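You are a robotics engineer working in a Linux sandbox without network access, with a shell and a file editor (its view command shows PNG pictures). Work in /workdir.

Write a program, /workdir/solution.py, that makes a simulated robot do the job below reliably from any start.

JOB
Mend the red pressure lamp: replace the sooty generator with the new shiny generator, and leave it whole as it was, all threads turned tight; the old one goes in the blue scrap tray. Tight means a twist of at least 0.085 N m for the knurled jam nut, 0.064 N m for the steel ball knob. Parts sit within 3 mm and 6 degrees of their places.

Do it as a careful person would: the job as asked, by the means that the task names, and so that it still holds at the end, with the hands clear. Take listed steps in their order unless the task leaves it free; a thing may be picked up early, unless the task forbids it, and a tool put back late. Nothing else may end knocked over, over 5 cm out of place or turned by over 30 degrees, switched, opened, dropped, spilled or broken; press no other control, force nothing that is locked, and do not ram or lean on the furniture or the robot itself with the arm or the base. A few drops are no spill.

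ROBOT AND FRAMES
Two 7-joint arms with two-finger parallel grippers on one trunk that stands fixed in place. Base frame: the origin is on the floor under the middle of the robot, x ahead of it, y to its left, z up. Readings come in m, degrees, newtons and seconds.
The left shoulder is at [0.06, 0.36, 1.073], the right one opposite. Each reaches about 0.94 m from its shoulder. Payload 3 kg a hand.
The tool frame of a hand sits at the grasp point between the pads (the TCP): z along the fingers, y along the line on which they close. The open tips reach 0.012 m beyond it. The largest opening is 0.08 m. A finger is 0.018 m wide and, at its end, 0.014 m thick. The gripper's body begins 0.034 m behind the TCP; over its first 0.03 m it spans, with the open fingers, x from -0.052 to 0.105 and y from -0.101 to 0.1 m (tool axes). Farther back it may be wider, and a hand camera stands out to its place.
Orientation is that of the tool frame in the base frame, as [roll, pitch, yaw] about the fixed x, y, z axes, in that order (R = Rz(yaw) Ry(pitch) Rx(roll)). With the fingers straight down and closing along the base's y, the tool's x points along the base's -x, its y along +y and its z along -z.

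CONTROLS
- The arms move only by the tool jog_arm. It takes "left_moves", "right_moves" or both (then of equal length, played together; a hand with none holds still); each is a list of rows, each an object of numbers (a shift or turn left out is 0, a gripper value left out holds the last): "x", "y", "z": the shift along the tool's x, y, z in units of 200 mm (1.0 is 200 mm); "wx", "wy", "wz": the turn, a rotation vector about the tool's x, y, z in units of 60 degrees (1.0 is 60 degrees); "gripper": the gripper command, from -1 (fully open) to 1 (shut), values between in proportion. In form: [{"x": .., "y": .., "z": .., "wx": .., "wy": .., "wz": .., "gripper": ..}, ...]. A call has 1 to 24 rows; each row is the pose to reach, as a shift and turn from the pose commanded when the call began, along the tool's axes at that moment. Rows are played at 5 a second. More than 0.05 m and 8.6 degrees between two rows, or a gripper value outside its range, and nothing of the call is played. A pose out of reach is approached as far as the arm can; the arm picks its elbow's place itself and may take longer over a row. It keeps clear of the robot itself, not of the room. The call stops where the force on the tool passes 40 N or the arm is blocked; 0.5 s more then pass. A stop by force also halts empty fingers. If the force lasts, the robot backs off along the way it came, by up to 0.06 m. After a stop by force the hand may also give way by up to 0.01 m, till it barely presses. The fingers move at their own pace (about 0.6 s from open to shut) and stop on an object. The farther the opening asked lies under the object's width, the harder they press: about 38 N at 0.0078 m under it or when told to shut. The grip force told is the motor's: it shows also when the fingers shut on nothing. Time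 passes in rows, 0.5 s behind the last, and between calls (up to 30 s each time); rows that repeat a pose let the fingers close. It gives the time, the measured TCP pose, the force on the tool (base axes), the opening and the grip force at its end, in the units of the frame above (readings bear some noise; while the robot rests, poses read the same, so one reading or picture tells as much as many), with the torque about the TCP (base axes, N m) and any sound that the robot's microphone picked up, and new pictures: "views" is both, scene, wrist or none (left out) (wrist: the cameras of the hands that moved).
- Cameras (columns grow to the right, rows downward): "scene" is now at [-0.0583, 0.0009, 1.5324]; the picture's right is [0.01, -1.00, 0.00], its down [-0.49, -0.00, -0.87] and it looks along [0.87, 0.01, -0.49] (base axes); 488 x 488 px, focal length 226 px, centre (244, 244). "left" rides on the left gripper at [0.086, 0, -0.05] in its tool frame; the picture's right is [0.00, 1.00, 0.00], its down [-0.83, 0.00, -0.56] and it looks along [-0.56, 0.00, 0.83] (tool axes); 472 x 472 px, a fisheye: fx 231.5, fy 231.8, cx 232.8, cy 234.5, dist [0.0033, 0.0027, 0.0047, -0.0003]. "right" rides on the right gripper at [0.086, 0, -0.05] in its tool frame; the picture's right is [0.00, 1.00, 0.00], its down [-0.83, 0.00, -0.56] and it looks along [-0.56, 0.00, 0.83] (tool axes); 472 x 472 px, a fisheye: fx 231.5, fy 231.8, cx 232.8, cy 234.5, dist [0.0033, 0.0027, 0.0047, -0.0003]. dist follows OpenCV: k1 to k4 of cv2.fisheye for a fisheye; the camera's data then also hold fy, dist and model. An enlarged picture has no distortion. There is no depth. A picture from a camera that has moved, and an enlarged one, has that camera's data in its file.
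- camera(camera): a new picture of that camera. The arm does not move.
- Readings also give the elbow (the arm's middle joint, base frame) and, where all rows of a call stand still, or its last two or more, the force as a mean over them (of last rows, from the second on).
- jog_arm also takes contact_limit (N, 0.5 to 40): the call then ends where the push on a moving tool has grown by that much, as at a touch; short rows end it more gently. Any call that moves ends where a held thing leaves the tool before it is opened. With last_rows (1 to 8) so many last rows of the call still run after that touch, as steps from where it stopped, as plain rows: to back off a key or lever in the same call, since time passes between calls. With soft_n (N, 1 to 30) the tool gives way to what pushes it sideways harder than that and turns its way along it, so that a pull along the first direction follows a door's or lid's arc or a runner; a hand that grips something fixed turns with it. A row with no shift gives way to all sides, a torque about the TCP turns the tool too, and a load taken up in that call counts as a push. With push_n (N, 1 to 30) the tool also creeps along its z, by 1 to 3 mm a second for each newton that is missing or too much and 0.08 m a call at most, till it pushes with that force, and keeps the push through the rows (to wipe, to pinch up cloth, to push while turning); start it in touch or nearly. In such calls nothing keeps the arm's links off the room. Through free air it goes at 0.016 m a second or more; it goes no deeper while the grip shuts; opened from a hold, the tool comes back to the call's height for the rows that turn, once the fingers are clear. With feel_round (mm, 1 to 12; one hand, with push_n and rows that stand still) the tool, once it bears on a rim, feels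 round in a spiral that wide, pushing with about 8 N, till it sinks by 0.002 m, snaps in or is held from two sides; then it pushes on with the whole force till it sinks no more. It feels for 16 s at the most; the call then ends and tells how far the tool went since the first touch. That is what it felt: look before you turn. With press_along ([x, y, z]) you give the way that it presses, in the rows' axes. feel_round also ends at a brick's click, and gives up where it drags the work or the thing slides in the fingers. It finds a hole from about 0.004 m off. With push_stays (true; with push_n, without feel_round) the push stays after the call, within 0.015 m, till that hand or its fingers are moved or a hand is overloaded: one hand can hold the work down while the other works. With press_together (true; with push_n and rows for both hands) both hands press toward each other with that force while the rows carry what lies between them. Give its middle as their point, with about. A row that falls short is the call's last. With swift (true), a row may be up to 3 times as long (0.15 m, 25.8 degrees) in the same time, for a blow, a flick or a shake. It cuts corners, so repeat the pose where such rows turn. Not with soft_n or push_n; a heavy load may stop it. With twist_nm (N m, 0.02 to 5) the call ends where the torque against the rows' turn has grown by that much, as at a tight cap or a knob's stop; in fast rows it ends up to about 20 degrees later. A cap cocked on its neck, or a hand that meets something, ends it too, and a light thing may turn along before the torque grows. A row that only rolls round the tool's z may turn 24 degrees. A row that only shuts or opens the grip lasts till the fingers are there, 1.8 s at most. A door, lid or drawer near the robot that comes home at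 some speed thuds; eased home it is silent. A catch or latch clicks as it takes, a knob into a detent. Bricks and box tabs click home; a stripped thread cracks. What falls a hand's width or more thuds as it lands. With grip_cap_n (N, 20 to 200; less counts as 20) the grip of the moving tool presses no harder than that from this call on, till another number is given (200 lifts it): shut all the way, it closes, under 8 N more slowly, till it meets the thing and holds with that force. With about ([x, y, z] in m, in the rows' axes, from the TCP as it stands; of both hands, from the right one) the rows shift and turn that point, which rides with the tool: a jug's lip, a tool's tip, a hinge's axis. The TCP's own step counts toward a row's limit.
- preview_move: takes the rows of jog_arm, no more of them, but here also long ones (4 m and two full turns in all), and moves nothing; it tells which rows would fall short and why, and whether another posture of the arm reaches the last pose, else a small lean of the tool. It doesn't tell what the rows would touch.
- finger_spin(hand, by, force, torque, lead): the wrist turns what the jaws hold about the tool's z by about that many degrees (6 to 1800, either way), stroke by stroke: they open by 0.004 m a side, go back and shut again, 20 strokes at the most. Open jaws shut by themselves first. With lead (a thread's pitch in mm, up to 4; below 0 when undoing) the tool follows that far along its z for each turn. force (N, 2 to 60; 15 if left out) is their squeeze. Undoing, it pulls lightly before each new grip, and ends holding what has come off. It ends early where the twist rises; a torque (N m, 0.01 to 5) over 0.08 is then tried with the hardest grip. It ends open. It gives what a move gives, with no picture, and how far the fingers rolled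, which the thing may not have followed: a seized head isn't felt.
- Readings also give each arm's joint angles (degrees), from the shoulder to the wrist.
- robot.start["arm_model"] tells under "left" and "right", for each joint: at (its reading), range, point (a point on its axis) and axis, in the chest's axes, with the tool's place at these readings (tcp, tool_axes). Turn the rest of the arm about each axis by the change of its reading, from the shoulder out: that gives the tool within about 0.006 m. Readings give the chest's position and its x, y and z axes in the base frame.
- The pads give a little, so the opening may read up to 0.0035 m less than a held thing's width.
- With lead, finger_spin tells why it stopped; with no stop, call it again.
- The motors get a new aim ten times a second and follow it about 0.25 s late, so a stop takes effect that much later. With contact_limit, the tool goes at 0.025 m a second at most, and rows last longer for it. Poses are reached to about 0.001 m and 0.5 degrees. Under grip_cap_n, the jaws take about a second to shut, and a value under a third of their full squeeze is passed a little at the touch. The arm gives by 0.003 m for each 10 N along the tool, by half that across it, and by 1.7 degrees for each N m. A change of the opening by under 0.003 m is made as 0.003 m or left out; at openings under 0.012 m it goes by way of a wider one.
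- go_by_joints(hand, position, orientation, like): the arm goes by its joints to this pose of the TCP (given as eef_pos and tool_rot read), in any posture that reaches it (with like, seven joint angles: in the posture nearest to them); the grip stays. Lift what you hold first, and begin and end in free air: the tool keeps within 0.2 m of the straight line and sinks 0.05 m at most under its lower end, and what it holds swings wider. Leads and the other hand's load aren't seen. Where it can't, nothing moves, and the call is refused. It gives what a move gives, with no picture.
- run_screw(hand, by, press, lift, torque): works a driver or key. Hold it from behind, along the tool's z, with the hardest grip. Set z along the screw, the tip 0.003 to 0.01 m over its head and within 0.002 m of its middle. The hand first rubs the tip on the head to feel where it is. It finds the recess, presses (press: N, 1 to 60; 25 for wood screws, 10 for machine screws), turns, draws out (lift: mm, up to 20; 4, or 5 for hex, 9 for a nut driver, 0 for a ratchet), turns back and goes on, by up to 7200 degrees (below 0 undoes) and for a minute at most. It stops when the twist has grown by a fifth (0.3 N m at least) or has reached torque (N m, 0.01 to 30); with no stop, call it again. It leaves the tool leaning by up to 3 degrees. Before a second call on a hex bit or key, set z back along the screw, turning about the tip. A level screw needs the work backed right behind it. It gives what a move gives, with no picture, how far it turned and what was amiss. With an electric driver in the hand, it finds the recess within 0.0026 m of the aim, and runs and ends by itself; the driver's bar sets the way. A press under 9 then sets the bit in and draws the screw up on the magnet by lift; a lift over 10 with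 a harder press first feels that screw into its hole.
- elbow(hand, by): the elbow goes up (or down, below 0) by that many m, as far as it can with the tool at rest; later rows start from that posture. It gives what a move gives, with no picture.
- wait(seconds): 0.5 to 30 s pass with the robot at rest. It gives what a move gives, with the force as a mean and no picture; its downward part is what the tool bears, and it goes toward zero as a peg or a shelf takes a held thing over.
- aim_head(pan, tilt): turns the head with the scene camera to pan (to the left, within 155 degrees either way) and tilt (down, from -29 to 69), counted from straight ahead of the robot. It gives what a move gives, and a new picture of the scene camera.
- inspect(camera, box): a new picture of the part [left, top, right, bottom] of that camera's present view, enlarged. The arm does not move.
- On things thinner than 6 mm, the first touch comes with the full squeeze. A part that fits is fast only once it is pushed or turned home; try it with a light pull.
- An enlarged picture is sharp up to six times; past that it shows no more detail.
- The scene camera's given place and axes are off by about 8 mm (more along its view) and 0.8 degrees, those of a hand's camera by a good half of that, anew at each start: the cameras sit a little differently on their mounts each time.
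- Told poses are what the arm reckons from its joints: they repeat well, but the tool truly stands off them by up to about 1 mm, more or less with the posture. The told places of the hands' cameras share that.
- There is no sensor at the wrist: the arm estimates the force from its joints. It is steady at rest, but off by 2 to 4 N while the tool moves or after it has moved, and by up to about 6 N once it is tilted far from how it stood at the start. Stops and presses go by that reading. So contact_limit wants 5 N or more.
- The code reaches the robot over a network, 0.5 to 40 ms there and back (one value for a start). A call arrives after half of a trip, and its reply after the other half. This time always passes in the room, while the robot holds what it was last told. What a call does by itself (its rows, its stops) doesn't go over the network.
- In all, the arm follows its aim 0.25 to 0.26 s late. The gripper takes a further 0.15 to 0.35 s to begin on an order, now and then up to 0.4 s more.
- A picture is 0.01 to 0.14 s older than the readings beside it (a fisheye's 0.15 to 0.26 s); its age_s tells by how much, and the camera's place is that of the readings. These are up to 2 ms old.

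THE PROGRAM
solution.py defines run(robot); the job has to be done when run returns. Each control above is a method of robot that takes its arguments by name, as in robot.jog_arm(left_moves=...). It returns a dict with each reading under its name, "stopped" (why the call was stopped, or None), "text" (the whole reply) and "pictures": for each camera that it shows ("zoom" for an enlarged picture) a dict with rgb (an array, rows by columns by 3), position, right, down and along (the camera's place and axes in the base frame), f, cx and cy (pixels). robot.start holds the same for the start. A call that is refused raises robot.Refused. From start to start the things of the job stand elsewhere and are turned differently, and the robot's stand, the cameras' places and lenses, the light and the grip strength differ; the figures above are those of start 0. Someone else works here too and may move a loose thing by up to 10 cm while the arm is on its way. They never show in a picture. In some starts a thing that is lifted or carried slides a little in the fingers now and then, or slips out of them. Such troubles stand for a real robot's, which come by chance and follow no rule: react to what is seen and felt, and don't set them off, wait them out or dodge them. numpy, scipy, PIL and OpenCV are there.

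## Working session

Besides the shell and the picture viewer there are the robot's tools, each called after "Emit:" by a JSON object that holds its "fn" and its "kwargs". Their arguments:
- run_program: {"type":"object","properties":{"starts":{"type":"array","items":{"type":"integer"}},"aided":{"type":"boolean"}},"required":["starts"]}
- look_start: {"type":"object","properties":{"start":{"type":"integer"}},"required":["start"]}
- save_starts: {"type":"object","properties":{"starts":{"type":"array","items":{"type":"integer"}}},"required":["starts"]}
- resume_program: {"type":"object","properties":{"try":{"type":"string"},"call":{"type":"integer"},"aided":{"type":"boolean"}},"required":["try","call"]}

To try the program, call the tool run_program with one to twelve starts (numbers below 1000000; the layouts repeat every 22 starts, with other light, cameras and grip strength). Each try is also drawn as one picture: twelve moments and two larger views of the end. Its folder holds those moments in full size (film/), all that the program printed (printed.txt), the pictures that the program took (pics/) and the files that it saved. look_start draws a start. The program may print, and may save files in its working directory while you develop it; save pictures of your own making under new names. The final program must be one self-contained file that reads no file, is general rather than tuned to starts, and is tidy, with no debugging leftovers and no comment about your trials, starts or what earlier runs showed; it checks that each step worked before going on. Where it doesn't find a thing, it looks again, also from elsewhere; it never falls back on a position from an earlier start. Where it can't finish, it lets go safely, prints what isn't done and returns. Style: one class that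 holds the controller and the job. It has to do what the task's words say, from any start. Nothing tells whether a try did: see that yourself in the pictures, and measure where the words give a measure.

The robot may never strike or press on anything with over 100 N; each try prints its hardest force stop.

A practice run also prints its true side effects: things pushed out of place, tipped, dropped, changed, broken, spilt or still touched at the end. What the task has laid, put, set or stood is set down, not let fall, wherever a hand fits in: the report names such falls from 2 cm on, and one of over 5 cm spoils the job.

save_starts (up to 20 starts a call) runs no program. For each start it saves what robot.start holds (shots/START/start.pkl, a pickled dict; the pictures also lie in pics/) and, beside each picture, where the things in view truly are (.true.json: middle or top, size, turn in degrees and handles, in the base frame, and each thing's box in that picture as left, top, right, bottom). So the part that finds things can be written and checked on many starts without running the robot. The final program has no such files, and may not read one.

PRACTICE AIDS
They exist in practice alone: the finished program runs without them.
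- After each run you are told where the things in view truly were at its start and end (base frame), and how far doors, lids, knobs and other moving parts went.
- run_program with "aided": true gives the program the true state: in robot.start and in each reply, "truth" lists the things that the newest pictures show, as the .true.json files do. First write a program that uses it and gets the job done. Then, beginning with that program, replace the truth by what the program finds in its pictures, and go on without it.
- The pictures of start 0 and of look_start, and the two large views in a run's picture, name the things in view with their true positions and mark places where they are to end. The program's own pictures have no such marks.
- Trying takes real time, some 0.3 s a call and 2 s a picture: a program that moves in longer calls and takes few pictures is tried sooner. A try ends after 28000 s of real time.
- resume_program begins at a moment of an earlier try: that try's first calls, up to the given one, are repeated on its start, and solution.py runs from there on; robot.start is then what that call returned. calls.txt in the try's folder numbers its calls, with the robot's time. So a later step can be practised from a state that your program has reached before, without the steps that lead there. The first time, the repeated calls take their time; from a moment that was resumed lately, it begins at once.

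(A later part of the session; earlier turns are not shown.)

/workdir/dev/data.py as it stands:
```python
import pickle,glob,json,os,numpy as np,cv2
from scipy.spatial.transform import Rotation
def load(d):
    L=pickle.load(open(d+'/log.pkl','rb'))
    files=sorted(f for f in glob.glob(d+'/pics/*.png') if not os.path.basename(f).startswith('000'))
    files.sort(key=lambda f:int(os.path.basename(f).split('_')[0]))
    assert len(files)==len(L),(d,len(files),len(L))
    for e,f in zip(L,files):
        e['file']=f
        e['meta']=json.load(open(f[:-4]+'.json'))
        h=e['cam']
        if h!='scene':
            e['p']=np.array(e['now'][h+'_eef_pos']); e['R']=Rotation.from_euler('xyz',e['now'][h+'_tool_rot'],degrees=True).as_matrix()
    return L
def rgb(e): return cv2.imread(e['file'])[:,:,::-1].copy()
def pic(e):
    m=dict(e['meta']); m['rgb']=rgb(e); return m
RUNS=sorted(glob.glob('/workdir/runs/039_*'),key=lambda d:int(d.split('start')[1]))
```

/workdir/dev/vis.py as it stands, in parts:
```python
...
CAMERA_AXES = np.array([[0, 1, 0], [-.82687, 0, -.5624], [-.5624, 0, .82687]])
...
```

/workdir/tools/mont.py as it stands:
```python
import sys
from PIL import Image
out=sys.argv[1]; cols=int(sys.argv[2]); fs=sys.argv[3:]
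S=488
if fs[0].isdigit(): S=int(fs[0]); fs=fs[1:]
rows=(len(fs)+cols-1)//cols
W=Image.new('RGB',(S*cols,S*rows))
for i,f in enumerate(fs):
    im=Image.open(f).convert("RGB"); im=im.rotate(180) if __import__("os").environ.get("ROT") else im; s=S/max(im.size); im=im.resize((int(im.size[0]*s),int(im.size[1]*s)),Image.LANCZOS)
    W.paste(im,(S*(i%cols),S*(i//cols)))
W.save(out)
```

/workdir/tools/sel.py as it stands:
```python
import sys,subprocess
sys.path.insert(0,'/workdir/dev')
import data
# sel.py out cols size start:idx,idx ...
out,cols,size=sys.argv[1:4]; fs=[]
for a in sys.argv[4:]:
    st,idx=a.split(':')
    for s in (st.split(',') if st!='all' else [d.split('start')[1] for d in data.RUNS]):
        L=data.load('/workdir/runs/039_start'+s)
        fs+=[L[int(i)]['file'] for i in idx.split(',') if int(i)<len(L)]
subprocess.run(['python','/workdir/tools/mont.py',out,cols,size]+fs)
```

View /workdir/pics/m1.png

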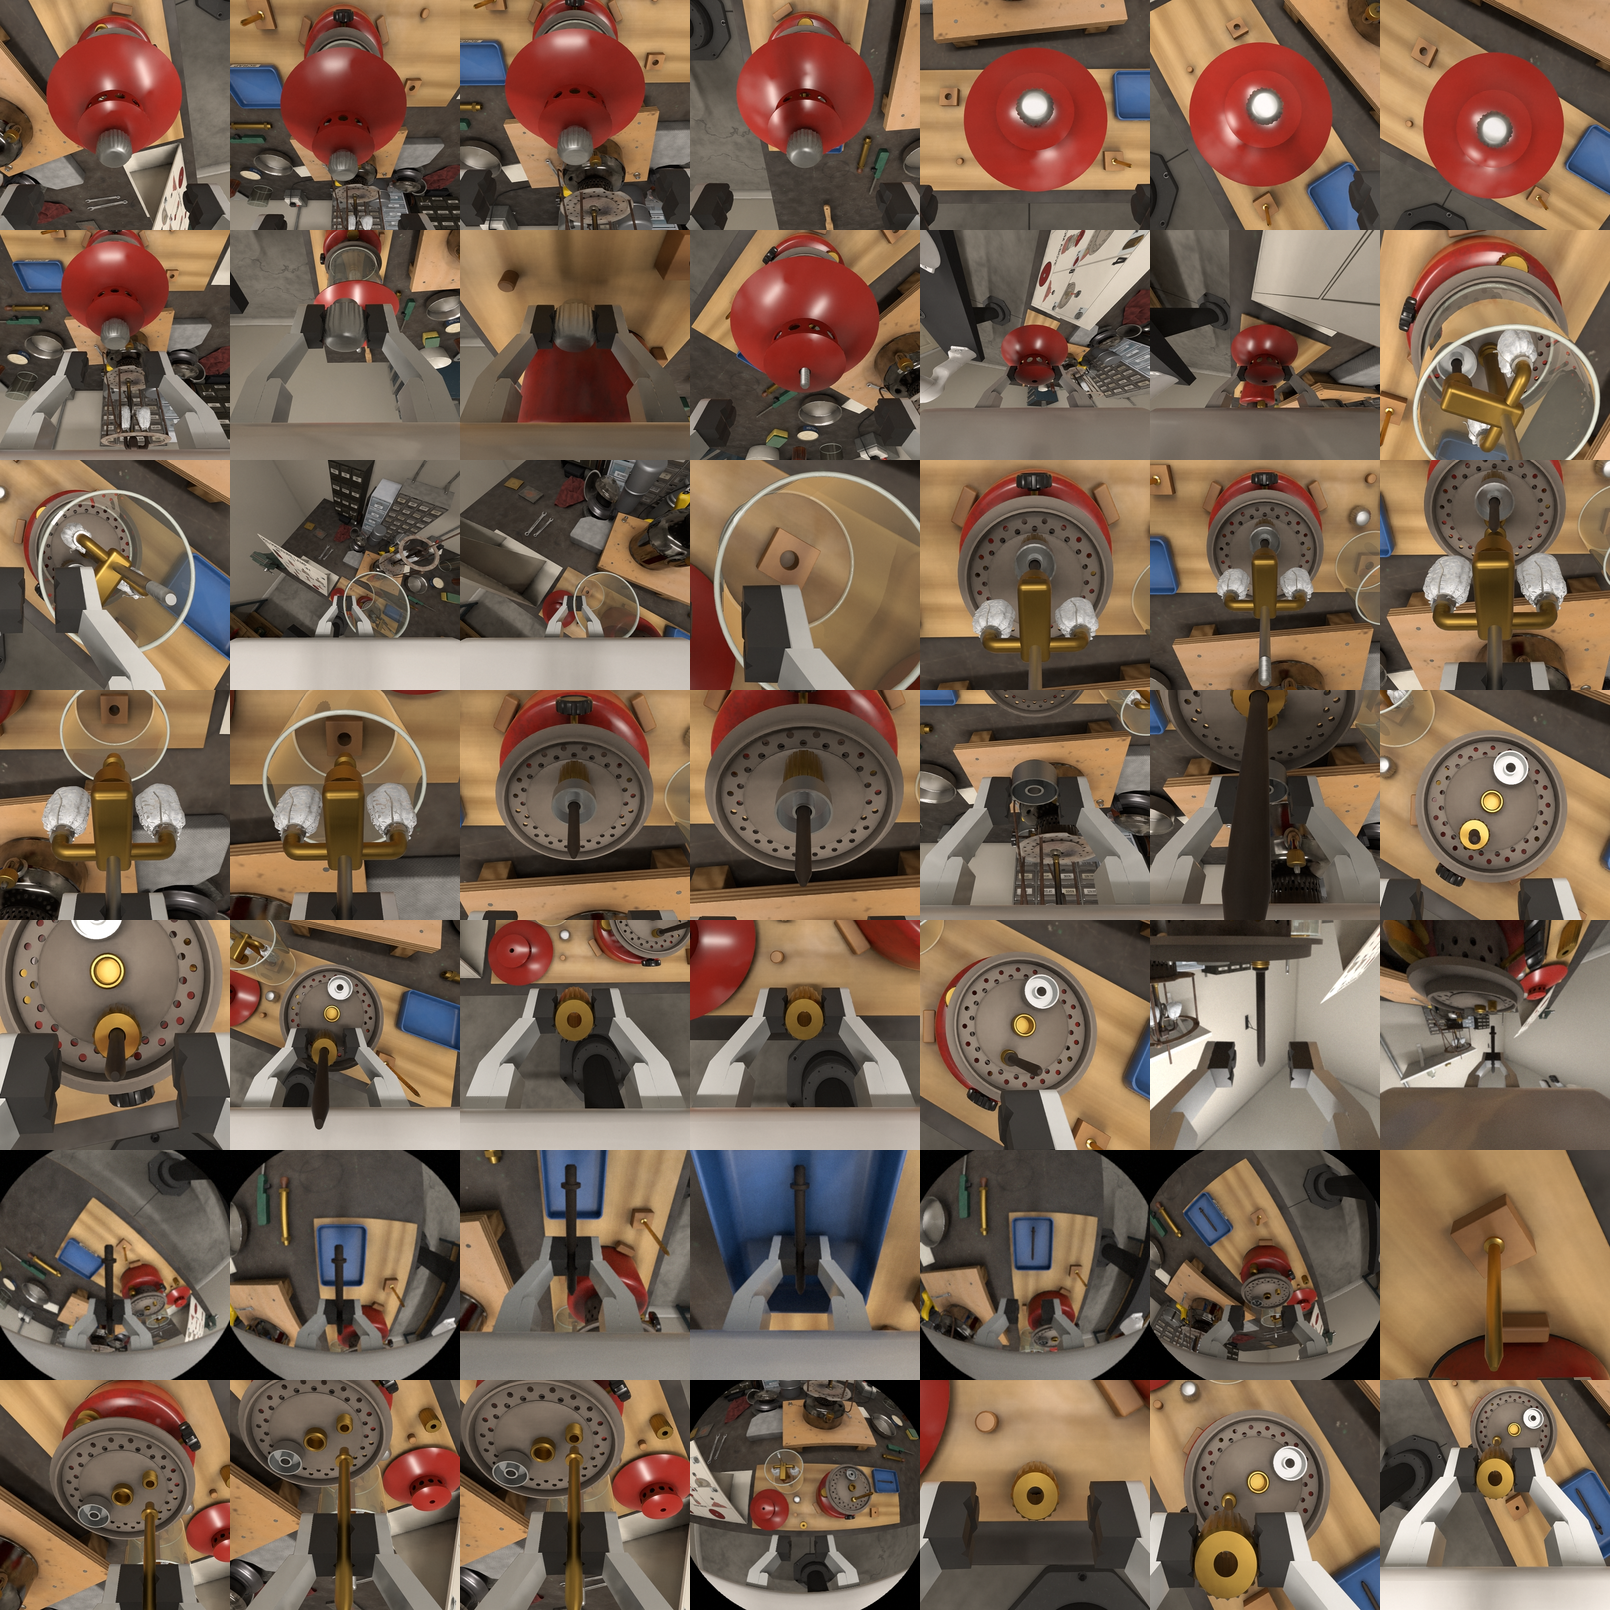

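View /workdir/pics/m2.png

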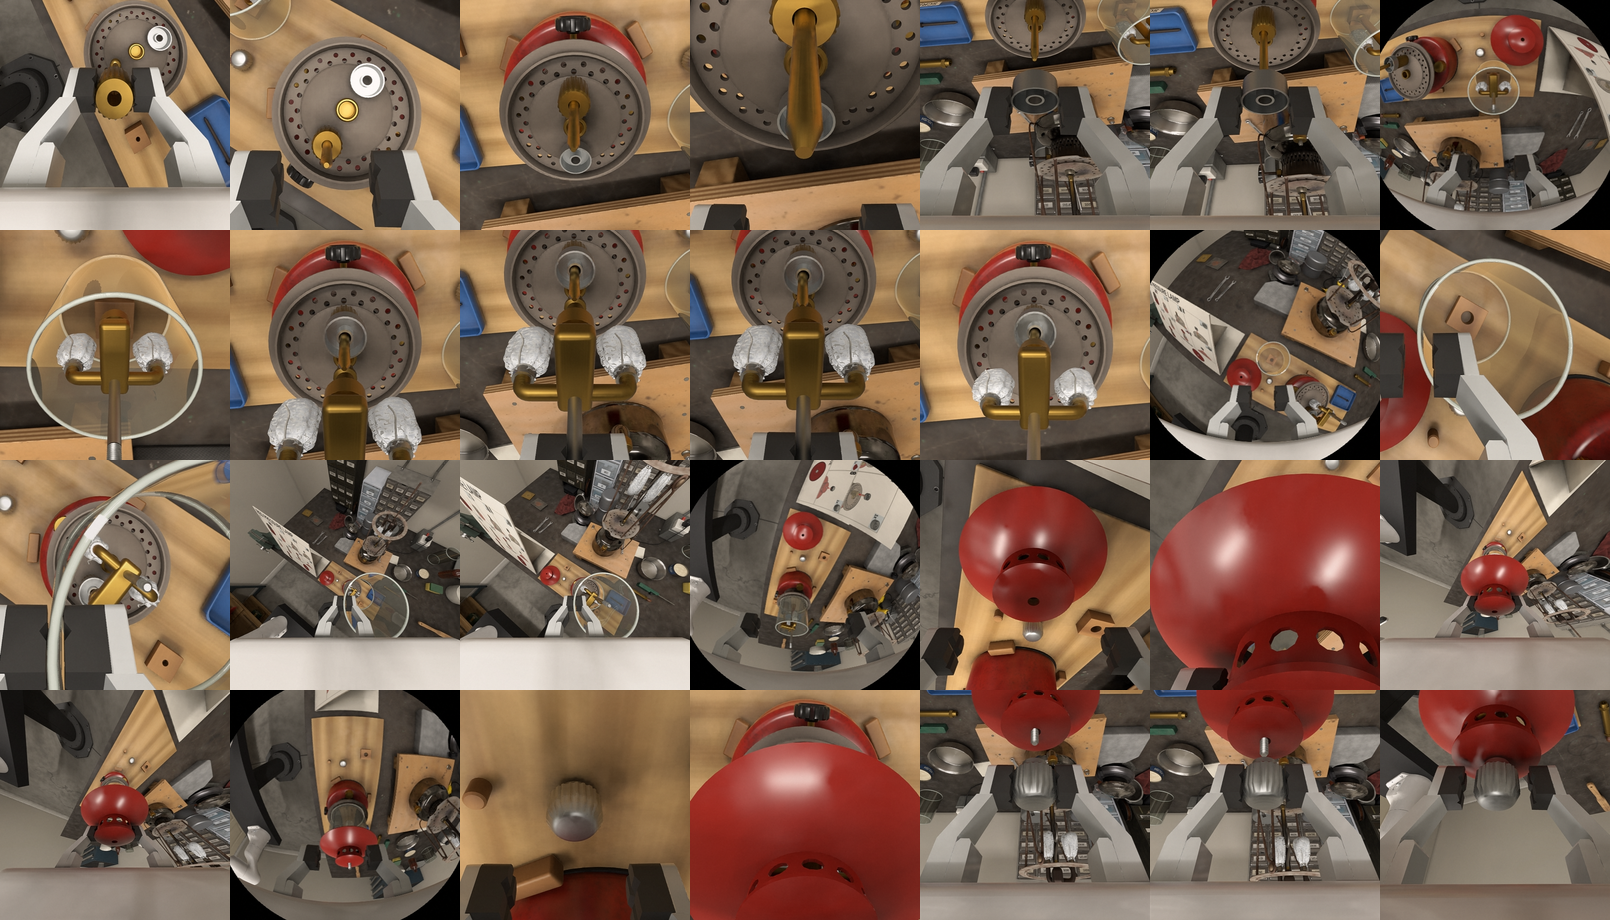

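```bash
cd /workdir; for s in 1 6; do grep -n -E "CHANGED|MOVED|TROUBLE|EARLY|!!" runs/039_start$s/printed.txt | cut -c1-200 | tail -8; grep -m1 "steel ball" runs/039_start$s/printed.txt; done; grep -l TROUBLE runs/039_*/printed.txt; sed -n 338,356p runs/039_start6/calls.txt | cut -c1-160; python tools/sel.py pics/m1.png 4 400 1,6:52,54,55,56
```

```text
94:   CHANGED 354 preheater cup [0.781, 0.215, 0.954] -> [0.784, 0.209, 0.954] -84.0 -98.0 0
95:   CHANGED 354 red lamp fount [0.753, 0.213, 0.896] -> [0.757, 0.205, 0.896] -84.0 -78.0 0
106:      !! stopped 435 stopped in row 16 (left hand): the torque grew by the amount asked; the commanded pose is now the measured one
112:      !! stopped 444 stopped in row 14 (left hand): the torque grew by the amount asked; the commanded pose is now the measured one
114:      !! stopped 445 stopped in row 5 (left hand): the torque grew by the amount asked; the commanded pose is now the measured one
135:      !! 498 heard: snap
155:      !! stopped 558 stopped in row 7 (left hand): the arm was blocked; the commanded pose is now the measured one
179:TROUBLE stopped: stopped in row 7 (left hand): the arm was blocked; the commanded pose is now the measured one
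       steel ball knob [0.755, 0.21, 1.103] -90.0 0 [1.092, 1.115] foot-tcp [  0.5  -0.1 -45.7]
5:      !! stopped 50 it has come off its thread and is still held
33:      !! 126 heard: pop
87:   CHANGED 346 knurled jam nut [0.565, 0.171, 0.847] -> [0.629, 0.157, 0.847] 40.0 38.0 0
89:MOVED knurled jam nut [ 0.064 -0.014  0.   ]
90:      !! stopped 347 stopped in row 2 (left hand): the force on the tool passed its limit at 40 N (the readings are from after the stop); the commanded pose is now the measured one
113:TROUBLE stopped: stopped in row 2 (left hand): the force on the tool passed its limit at 40 N (the readings are from after the stop); the commanded pose is now the measured one
116:   CHANGED 348 shiny generator [0.626, 0.06, 0.989] -> [0.631, 0.053, 0.989] -90.0 -86.0 2
117:   CHANGED 348 red lamp fount [0.653, 0.063, 0.896] -> [0.657, 0.058, 0.896] -84.0 -79.0 0
       steel ball knob [0.655, 0.06, 1.103] -90.0 0 [1.092, 1.115] foot-tcp [ -0.4  -0.5 -45.4]
runs/039_start1/printed.txt
runs/039_start10/printed.txt
runs/039_start6/printed.txt
338 654.2 s jog_arm
339 655.1 s jog_arm
340 659.8 s jog_arm
341 662.7 s jog_arm
342 662.7 s camera
343 663.9 s jog_arm
344 665.4 s jog_arm
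345 666.4 s wait
346 666.4 s inspect
347 667.5 s jog_arm
348 667.5 s camera
349 667.5 s camera
350 667.5 s camera
```

View /workdir/pics/m1.png

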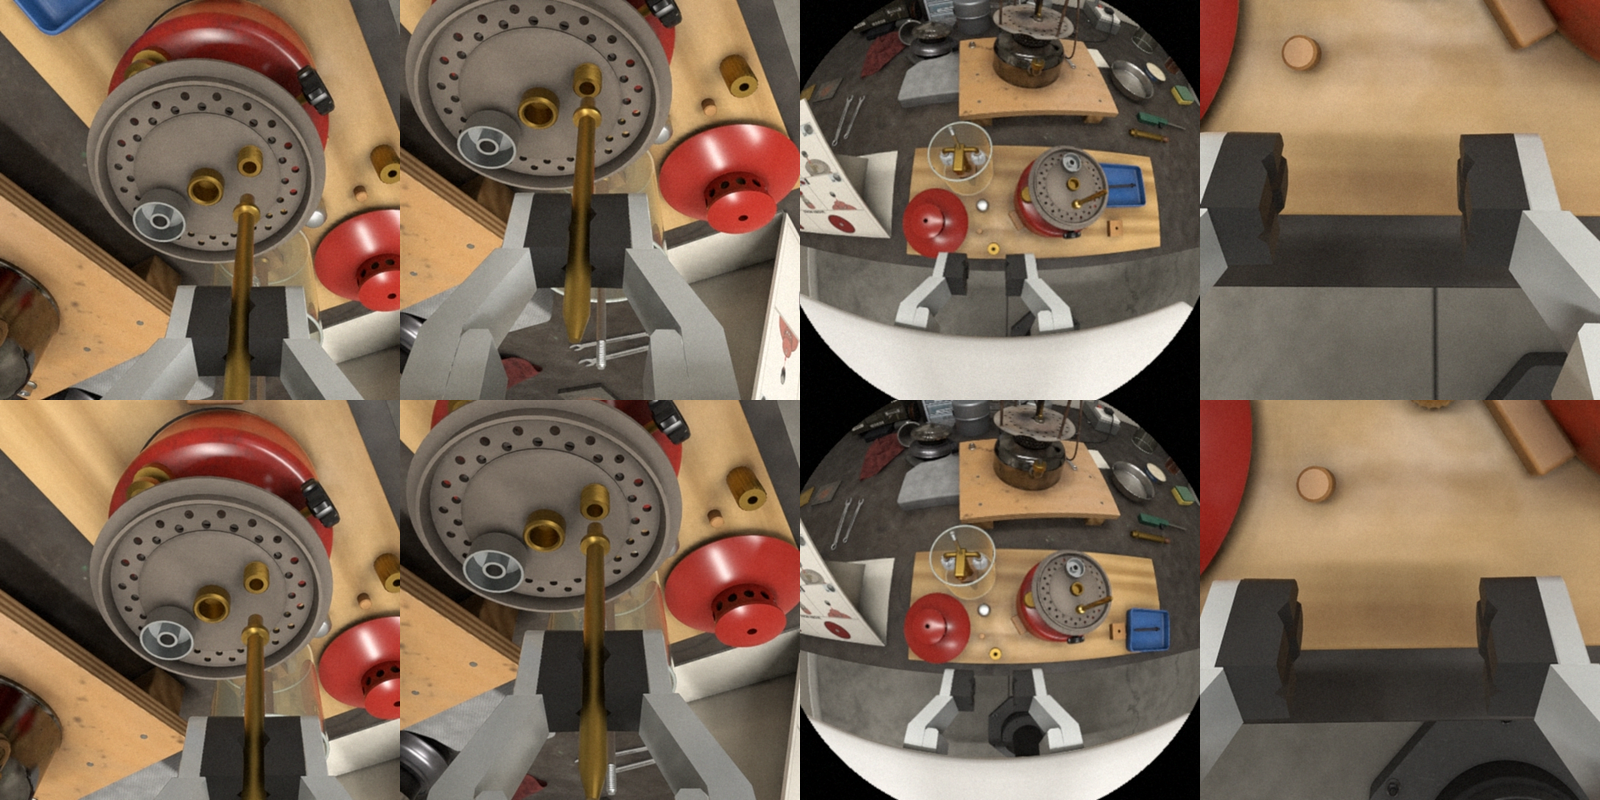

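```bash
cd /workdir; for d in runs/039_*; do echo -n "${d##*_}: "; awk '/set knurled/{n++} n>=2 && /turned/{printf "%s ", $3} n>=2 && /torque grew/{printf "S"} n>=2 && /stroke (18|19|2)/{printf "| "} /lamp \[/{l=$(NF-1); if(n==1)a=l; if(n>=2)b=l} END{print " lamp", a, "->", b}' $d/printed.txt; done; grep -h -c "EARLY" runs/039_*/printed.txt | tr '\n' ' '; echo; grep -h "SHORT" runs/039_*/printed.txt | cut -c1-120 | head; grep -h " set " runs/039_*/printed.txt | awk '{for(i=1;i<=NF;i++) if($i=="dz"){k=$(i-1); a[k]=a[k]" "$(i+1)}} END{for(k in a) print k, a[k]}'; cd dev; python -c "
import pickle,numpy as np
np.set_printoptions(precision=1,suppress=True)
import vis
for d,x in pickle.load(open('ba1.pkl','rb')).items(): print(d[-7:], vis.CAMERA_AXES@x[:3]*1000, x[3:6])
import data
for d in data.RUNS:
    L=data.load(d); T=L[1]['T']; B=np.array(T['steel ball knob']['centre'][:2])
    c=[t for n,t in L[-1]['T'].items() if 'card' in n or 'sheet' in n]
    print([(np.round(np.array(t['centre'][:2])-B,3).tolist(),t['size'],t['yaw']) for t in c])
print(list(L[-1]['T']))
"
```

```text
start0: S-44.2 -12.0 | S-43.3 -12.2 | S-37.5 S-2.0 |  lamp 3.0 -> -3.0
start1: S-35.5 -11.9 | -58.8 | S-30.4 S-0.3 |  lamp 12.0 -> 13.0
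start10: S-47.9 -12.1 | S-9.3 -11.9 | -59.0 | S-10.0 S-2.3 |  lamp 0.0 -> -8.0
start11: -59.0 | -58.6 | S-22.4 S-8.9 |  lamp 4.0 -> -1.0
start12: -59.1 | -59.1 | S-34.5 S-0.6 |  lamp 3.0 -> -3.0
start14: -58.9 | -58.9 | S-21.9 S-9.4 |  lamp 2.0 -> -1.0
start3: -59.1 | -58.8 | S-31.1 S-0.9 |  lamp 4.0 -> -5.0
start4: -59.1 | -59.1 | S-21.8 S-7.9 |  lamp 4.0 -> -2.0
start5: -58.8 | -58.7 | S-34.5 S-0.7 |  lamp 3.0 -> -6.0
start6:  lamp 6.0 -> 
start8: S-35.3 -12.2 | -59.0 | S-46.4 S-0.5 |  lamp 3.0 -> -13.0
start9: -58.9 | -58.9 | S-26.7 S-2.1 |  lamp 2.0 -> 2.0
0 1 0 0 0 0 0 0 0 0 0 0 
349 SHORT 0.0155 t 678.8 [0.7231, 0.3048, 0.8712] F [-9.1, 5.1, 20.7] op 0.0344 0.0 q [15, 36, -13, 125, -13, -26, -158]
351 SHORT 0.0183 t 682.8 [0.7274, 0.2948, 1.0572] F [-0.7, 1.0, -1.1] op 0.0202 27.1 q [46, 14, -42, 126, -6, 0, -165]
128 SHORT 0.0041 t 340.9 [0.6888, 0.1232, 0.9731] F [2.3, -1.8, -1.3] op 0.0 25.8 q [61, 44, -24, 83, 130, 7, -114]
128 SHORT 0.0040 t 337.9 [0.739, 0.1226, 0.9731] F [2.4, 0.2, -1.8] op 0.0 32.1 q [54, 50, -20, 74, 113, 7, -99]
167 SHORT 0.0044 t 382.1 [0.7812, 0.1587, 1.0728] F [-1.1, 0.1, -1.1] op 0.0356 0.1 q [15, 41, 1, 58, -1, 82, 16]
527 SHORT 0.0043 t 943.0 [0.6222, 0.143, 1.0778] F [0.2, -0.5, -2.7] op 0.0121 0.0 q [13, 4, 17, 120, -58, 53, -77]
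128 SHORT 0.0043 t 332.9 [0.6387, 0.0238, 0.973] F [-0.3, -1.7, 1.5] op 0.0 24.5 q [-82, -50, 111, 114, 138, 34, -102]
generator  0.6 0.6 0.6 0.7 0.4 0.8 0.5 -0.1 -0.1 1.0 0.6 0.2
nut  -0.2 -1.2 -0.3 -1.5 -0.4 -0.9 -0.4 -0.9 0.4 -0.6 -0.3 -1.4 0.1 -0.6 -0.4 -1.0 -0.1 -0.4 0.3 0.1 -0.3 -0.1 -0.5
globe  0.0 -0.1 -1.1 -0.1 -0.7 -0.6 -1.4 -0.2 -1.6 0.2 0.4 -0.4 -0.2 0.3 -1.1 -0.3 -0.3 0.5 -1.0 -0.7 -0.8 0.1 -0.1
cup  0.6 0.1 0.1 -0.3 1.0 0.0 0.9 -0.9 0.4 -0.3 0.1 0.2 0.7 0.4 1.0 -0.3 0.1 -0.1 0.8 0.1 -0.7 0.1 -0.1
knob  -0.6 -0.2 0.2 -0.5 -0.5 0.0 0.0 -0.2 0.1 0.0 -0.5 0.3 0.3 -0.1 0.3 -0.5 -0.5 0.2 -0.2 0.2 2.7
burner  -0.8 0.0 -0.2 -0.3 0.1 -0.1 -0.3 0.3 0.3 -0.4 -0.5 -0.0 0.4 -0.6 -0.0 -0.5 0.4 0.3 -0.4 -0.5 -0.1 -0.5 -0.1
hood  -0.6 -0.1 -0.3 0.2 -0.5 -1.0 -0.6 -1.0 -0.3 -0.4 -0.6 0.1 -0.1 -0.1 -0.9 -0.5 0.1 -0.4 -0.5 -1.4 0.2 0.0 -0.5
_start0 [-1.6 -6.6  6.9] [-0.1 -0.3 -0. ]
_start1 [ 4.8  3.  -3.5] [-0.1 -0.  -0.3]
_start3 [ 1.  -3.3  8.2] [-0.1 -0.4  0.3]
_start4 [3.1 2.  6.2] [-0.2  0.1  0.2]
_start5 [ 1.  -4.6  1.9] [-0.1 -0.2 -0.3]
_start6 [ 2.7 -3.4 -0.4] [-0.3  0.6  0.3]
_start8 [1.4 4.  7.2] [-0.4 -0.1 -0.5]
_start9 [ 1.5 -2.  -2.3] [-0.2 -0.5  0.2]
start10 [4.1 1.4 9.3] [ 0.1  0.2 -0.2]
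start11 [4.2 0.2 7.9] [-0.4  0.1  0.1]
start12 [-1.1  1.5  1.9] [ 0.  -0.1  0.1]
start14 [-3.4  3.2 -3.7] [-0.2  0.   0.1]
[]
[]
[]
[]
[]
[]
[]
[]
[]
[]
[]
[]
['shiny generator', 'preheater cup', 'dusty glass globe', 'red enamel hood', 'knurled jam nut', 'tarnished burner', 'steel ball knob', 'scrap', 'blue scrap tray', 'red lamp fount', 'filler cap', 'looped generator tube', 'lantern mantle', 'repair board', 'fuel valve wheel', 'lantern bail', 'left mantle holder', 'generator jam nut', 'right mantle holder', 'pressure lantern', 'plywood work stand', 'hard foam pad', 'lamp repair leaflet', 'sooty generator', 'brass hand pump', 'pump plunger', 'long gas lighter', 'lighter trigger', 'steel parts dish', 'three-eighths spanner']
```

```bash
cd /workdir/dev; python -c "
import data,numpy as np
for d in data.RUNS:
    L=data.load(d); T=L[1]['T']; B=np.array(T['steel ball knob']['centre'][:2])
    t=L[-1]['T']['lamp repair leaflet']; print(B,np.round(np.array(t['centre'][:2])-B,3).tolist(),t['size'],t['yaw'],t['foot_top_z'], np.round(np.array(L[-1]['T']['pressure lantern']['centre'][:2])-B,3))
for n in ('repair board','red lamp fount','fuel valve wheel','pressure lantern','plywood work stand','filler cap'): print(L[-1]['T'][n])
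"; sed -n 85,92p ../runs/039_start1/printed.txt | cut -c1-200; grep -B3 -A3 "558 stopped\|blocked" ../runs/039_start10/printed.txt | cut -c1-200 | head -12
```

```text
[0.755 0.16 ] [-0.009, 0.556] [0.42, 0.193, 0.265] -93.0 [0.82, 1.085] [0.285 0.04 ]
[0.755 0.21 ] [0.007, 0.536] [0.42, 0.193, 0.265] -88.0 [0.82, 1.085] [0.285 0.04 ]
[0.705 0.01 ] [0.001, 0.512] [0.42, 0.193, 0.265] -91.0 [0.82, 1.085] [0.285 0.04 ]
[0.655 0.11 ] [0.013, 0.549] [0.42, 0.193, 0.265] -89.0 [0.82, 1.085] [0.285 0.04 ]
[0.755 0.16 ] [0.007, 0.514] [0.42, 0.193, 0.265] -94.0 [0.82, 1.085] [0.285 0.04 ]
[0.655 0.06 ] [0.009, 0.548] [0.42, 0.193, 0.265] -90.0 [0.82, 1.085] [0.285 0.04 ]
[0.655 0.01 ] [0.012, 0.527] [0.42, 0.193, 0.265] -85.0 [0.82, 1.085] [0.285 0.04 ]
[0.755 0.16 ] [-0.017, 0.546] [0.42, 0.193, 0.265] -89.0 [0.82, 1.085] [0.285 0.04 ]
[0.705 0.16 ] [-0.006, 0.553] [0.42, 0.193, 0.265] -93.0 [0.82, 1.085] [0.285 0.04 ]
[0.755 0.16 ] [-0.003, 0.538] [0.42, 0.193, 0.265] -87.0 [0.82, 1.085] [0.285 0.04 ]
[0.755 0.16 ] [0.013, 0.54] [0.42, 0.193, 0.265] -92.0 [0.82, 1.085] [0.285 0.04 ]
[0.705 0.06 ] [0.009, 0.567] [0.42, 0.193, 0.265] -95.0 [0.82, 1.085] [0.285 0.04 ]
{'name': 'repair board', 'centre': [0.705, 0.06, 0.833], 'size': [0.56, 0.22, 0.026], 'yaw': -90.0, 'tilt': 0, 'foot_top_z': [0.82, 0.846]}
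{'name': 'red lamp fount', 'centre': [0.702, 0.058, 0.896], 'size': [0.14, 0.141, 0.124], 'yaw': -97.0, 'tilt': 0, 'foot_top_z': [0.834, 0.958]}
{'name': 'fuel valve wheel', 'centre': [1.004, 0.024, 0.989], 'handles': [[1.004, 0.021, 0.989]], 'moves': 'turns', 'axis': [0.05, -1.0, 0.0], 'pivot': [1.004, 0.026, 0.989], 'now': 0.0, 'shut_open': [0.0, 180.0]}
{'name': 'pressure lantern', 'centre': [0.99, 0.1, 1.052], 'size': [0.151, 0.171, 0.334], 'yaw': -90.0, 'tilt': 0, 'foot_top_z': [0.885, 1.219]}
{'name': 'plywood work stand', 'centre': [1.0, 0.081, 0.852], 'size': [0.34, 0.26, 0.065], 'yaw': -84.0, 'tilt': 0, 'foot_top_z': [0.82, 0.885]}
{'name': 'filler cap', 'centre': [0.913, 0.097, 0.968], 'size': [0.022, 0.022, 0.018], 'yaw': -90.0, 'tilt': 0, 'foot_top_z': [0.959, 0.977]}
337 set shiny generator dz 0.6 t 661.9 [0.7262, 0.2101, 1.0095] F [-0.8, 1.4, -0.8] op 0.0053 25.4 q [66, 62, -83, 86, 62, 85, 42]
   CHANGED 346 knurled jam nut [0.665, 0.319, 0.847] -> [0.725, 0.307, 0.847] 41.0 41.0 0
       knurled jam nut [0.725, 0.307, 0.847] 41.0 0 [0.832, 0.862] foot-tcp [ 60.8 -11.9 -73.6]
MOVED knurled jam nut [ 0.06  -0.012  0.   ]
348 EARLY CONTACT t 678.0 [0.7251, 0.3073, 0.879] F [-1.2, 0.9, -0.5] op 0.0344 0.1 q [20, 35, -17, 125, -9, -24, -161]
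349 SHORT 0.0155 t 678.8 [0.7231, 0.3048, 0.8712] F [-9.1, 5.1, 20.7] op 0.0344 0.0 q [15, 36, -13, 125, -13, -26, -158]
350 grip knurled jam nut t 680.1 [0.723, 0.3047, 0.8708] F [-8.6, 3.6, 19.6] op 0.0202 27.2 q [14, 36, -13, 125, -13, -26, -158]
351 SHORT 0.0183 t 682.8 [0.7274, 0.2948, 1.0572] F [-0.7, 1.0, -1.1] op 0.0202 27.1 q [46, 14, -42, 126, -6, 0, -165]
NO CONTACT
557 set red enamel hood dz -1.0 t 1008.6 [0.7017, 0.1587, 1.0823] F [-1.7, 2.4, 2.8] op 0.0573 20.9 q [36, 23, -22, 87, 9, 72, -41]
       steel ball knob [0.69, 0.291, 0.843] 180.0 0 [0.832, 0.855] foot-tcp [  1.3   1.2 -54.4]
      !! stopped 567 stopped in row 1 (left hand): the arm was blocked (forearm on something outside); the commanded pose is now the measured one
time_s: 1019.4
left_eef_pos: [0.694, 0.2922, 0.86]
left_tool_rot: [179.1, 0.0, 90.2]
--
head pan, tilt: [-2.8, 38.4]
hardest press of base, trunk or arm so far: 42 N
stops so far: 1
stopped in row 1 (left hand): the arm was blocked (forearm on something outside); the commanded pose is now the measured one
```

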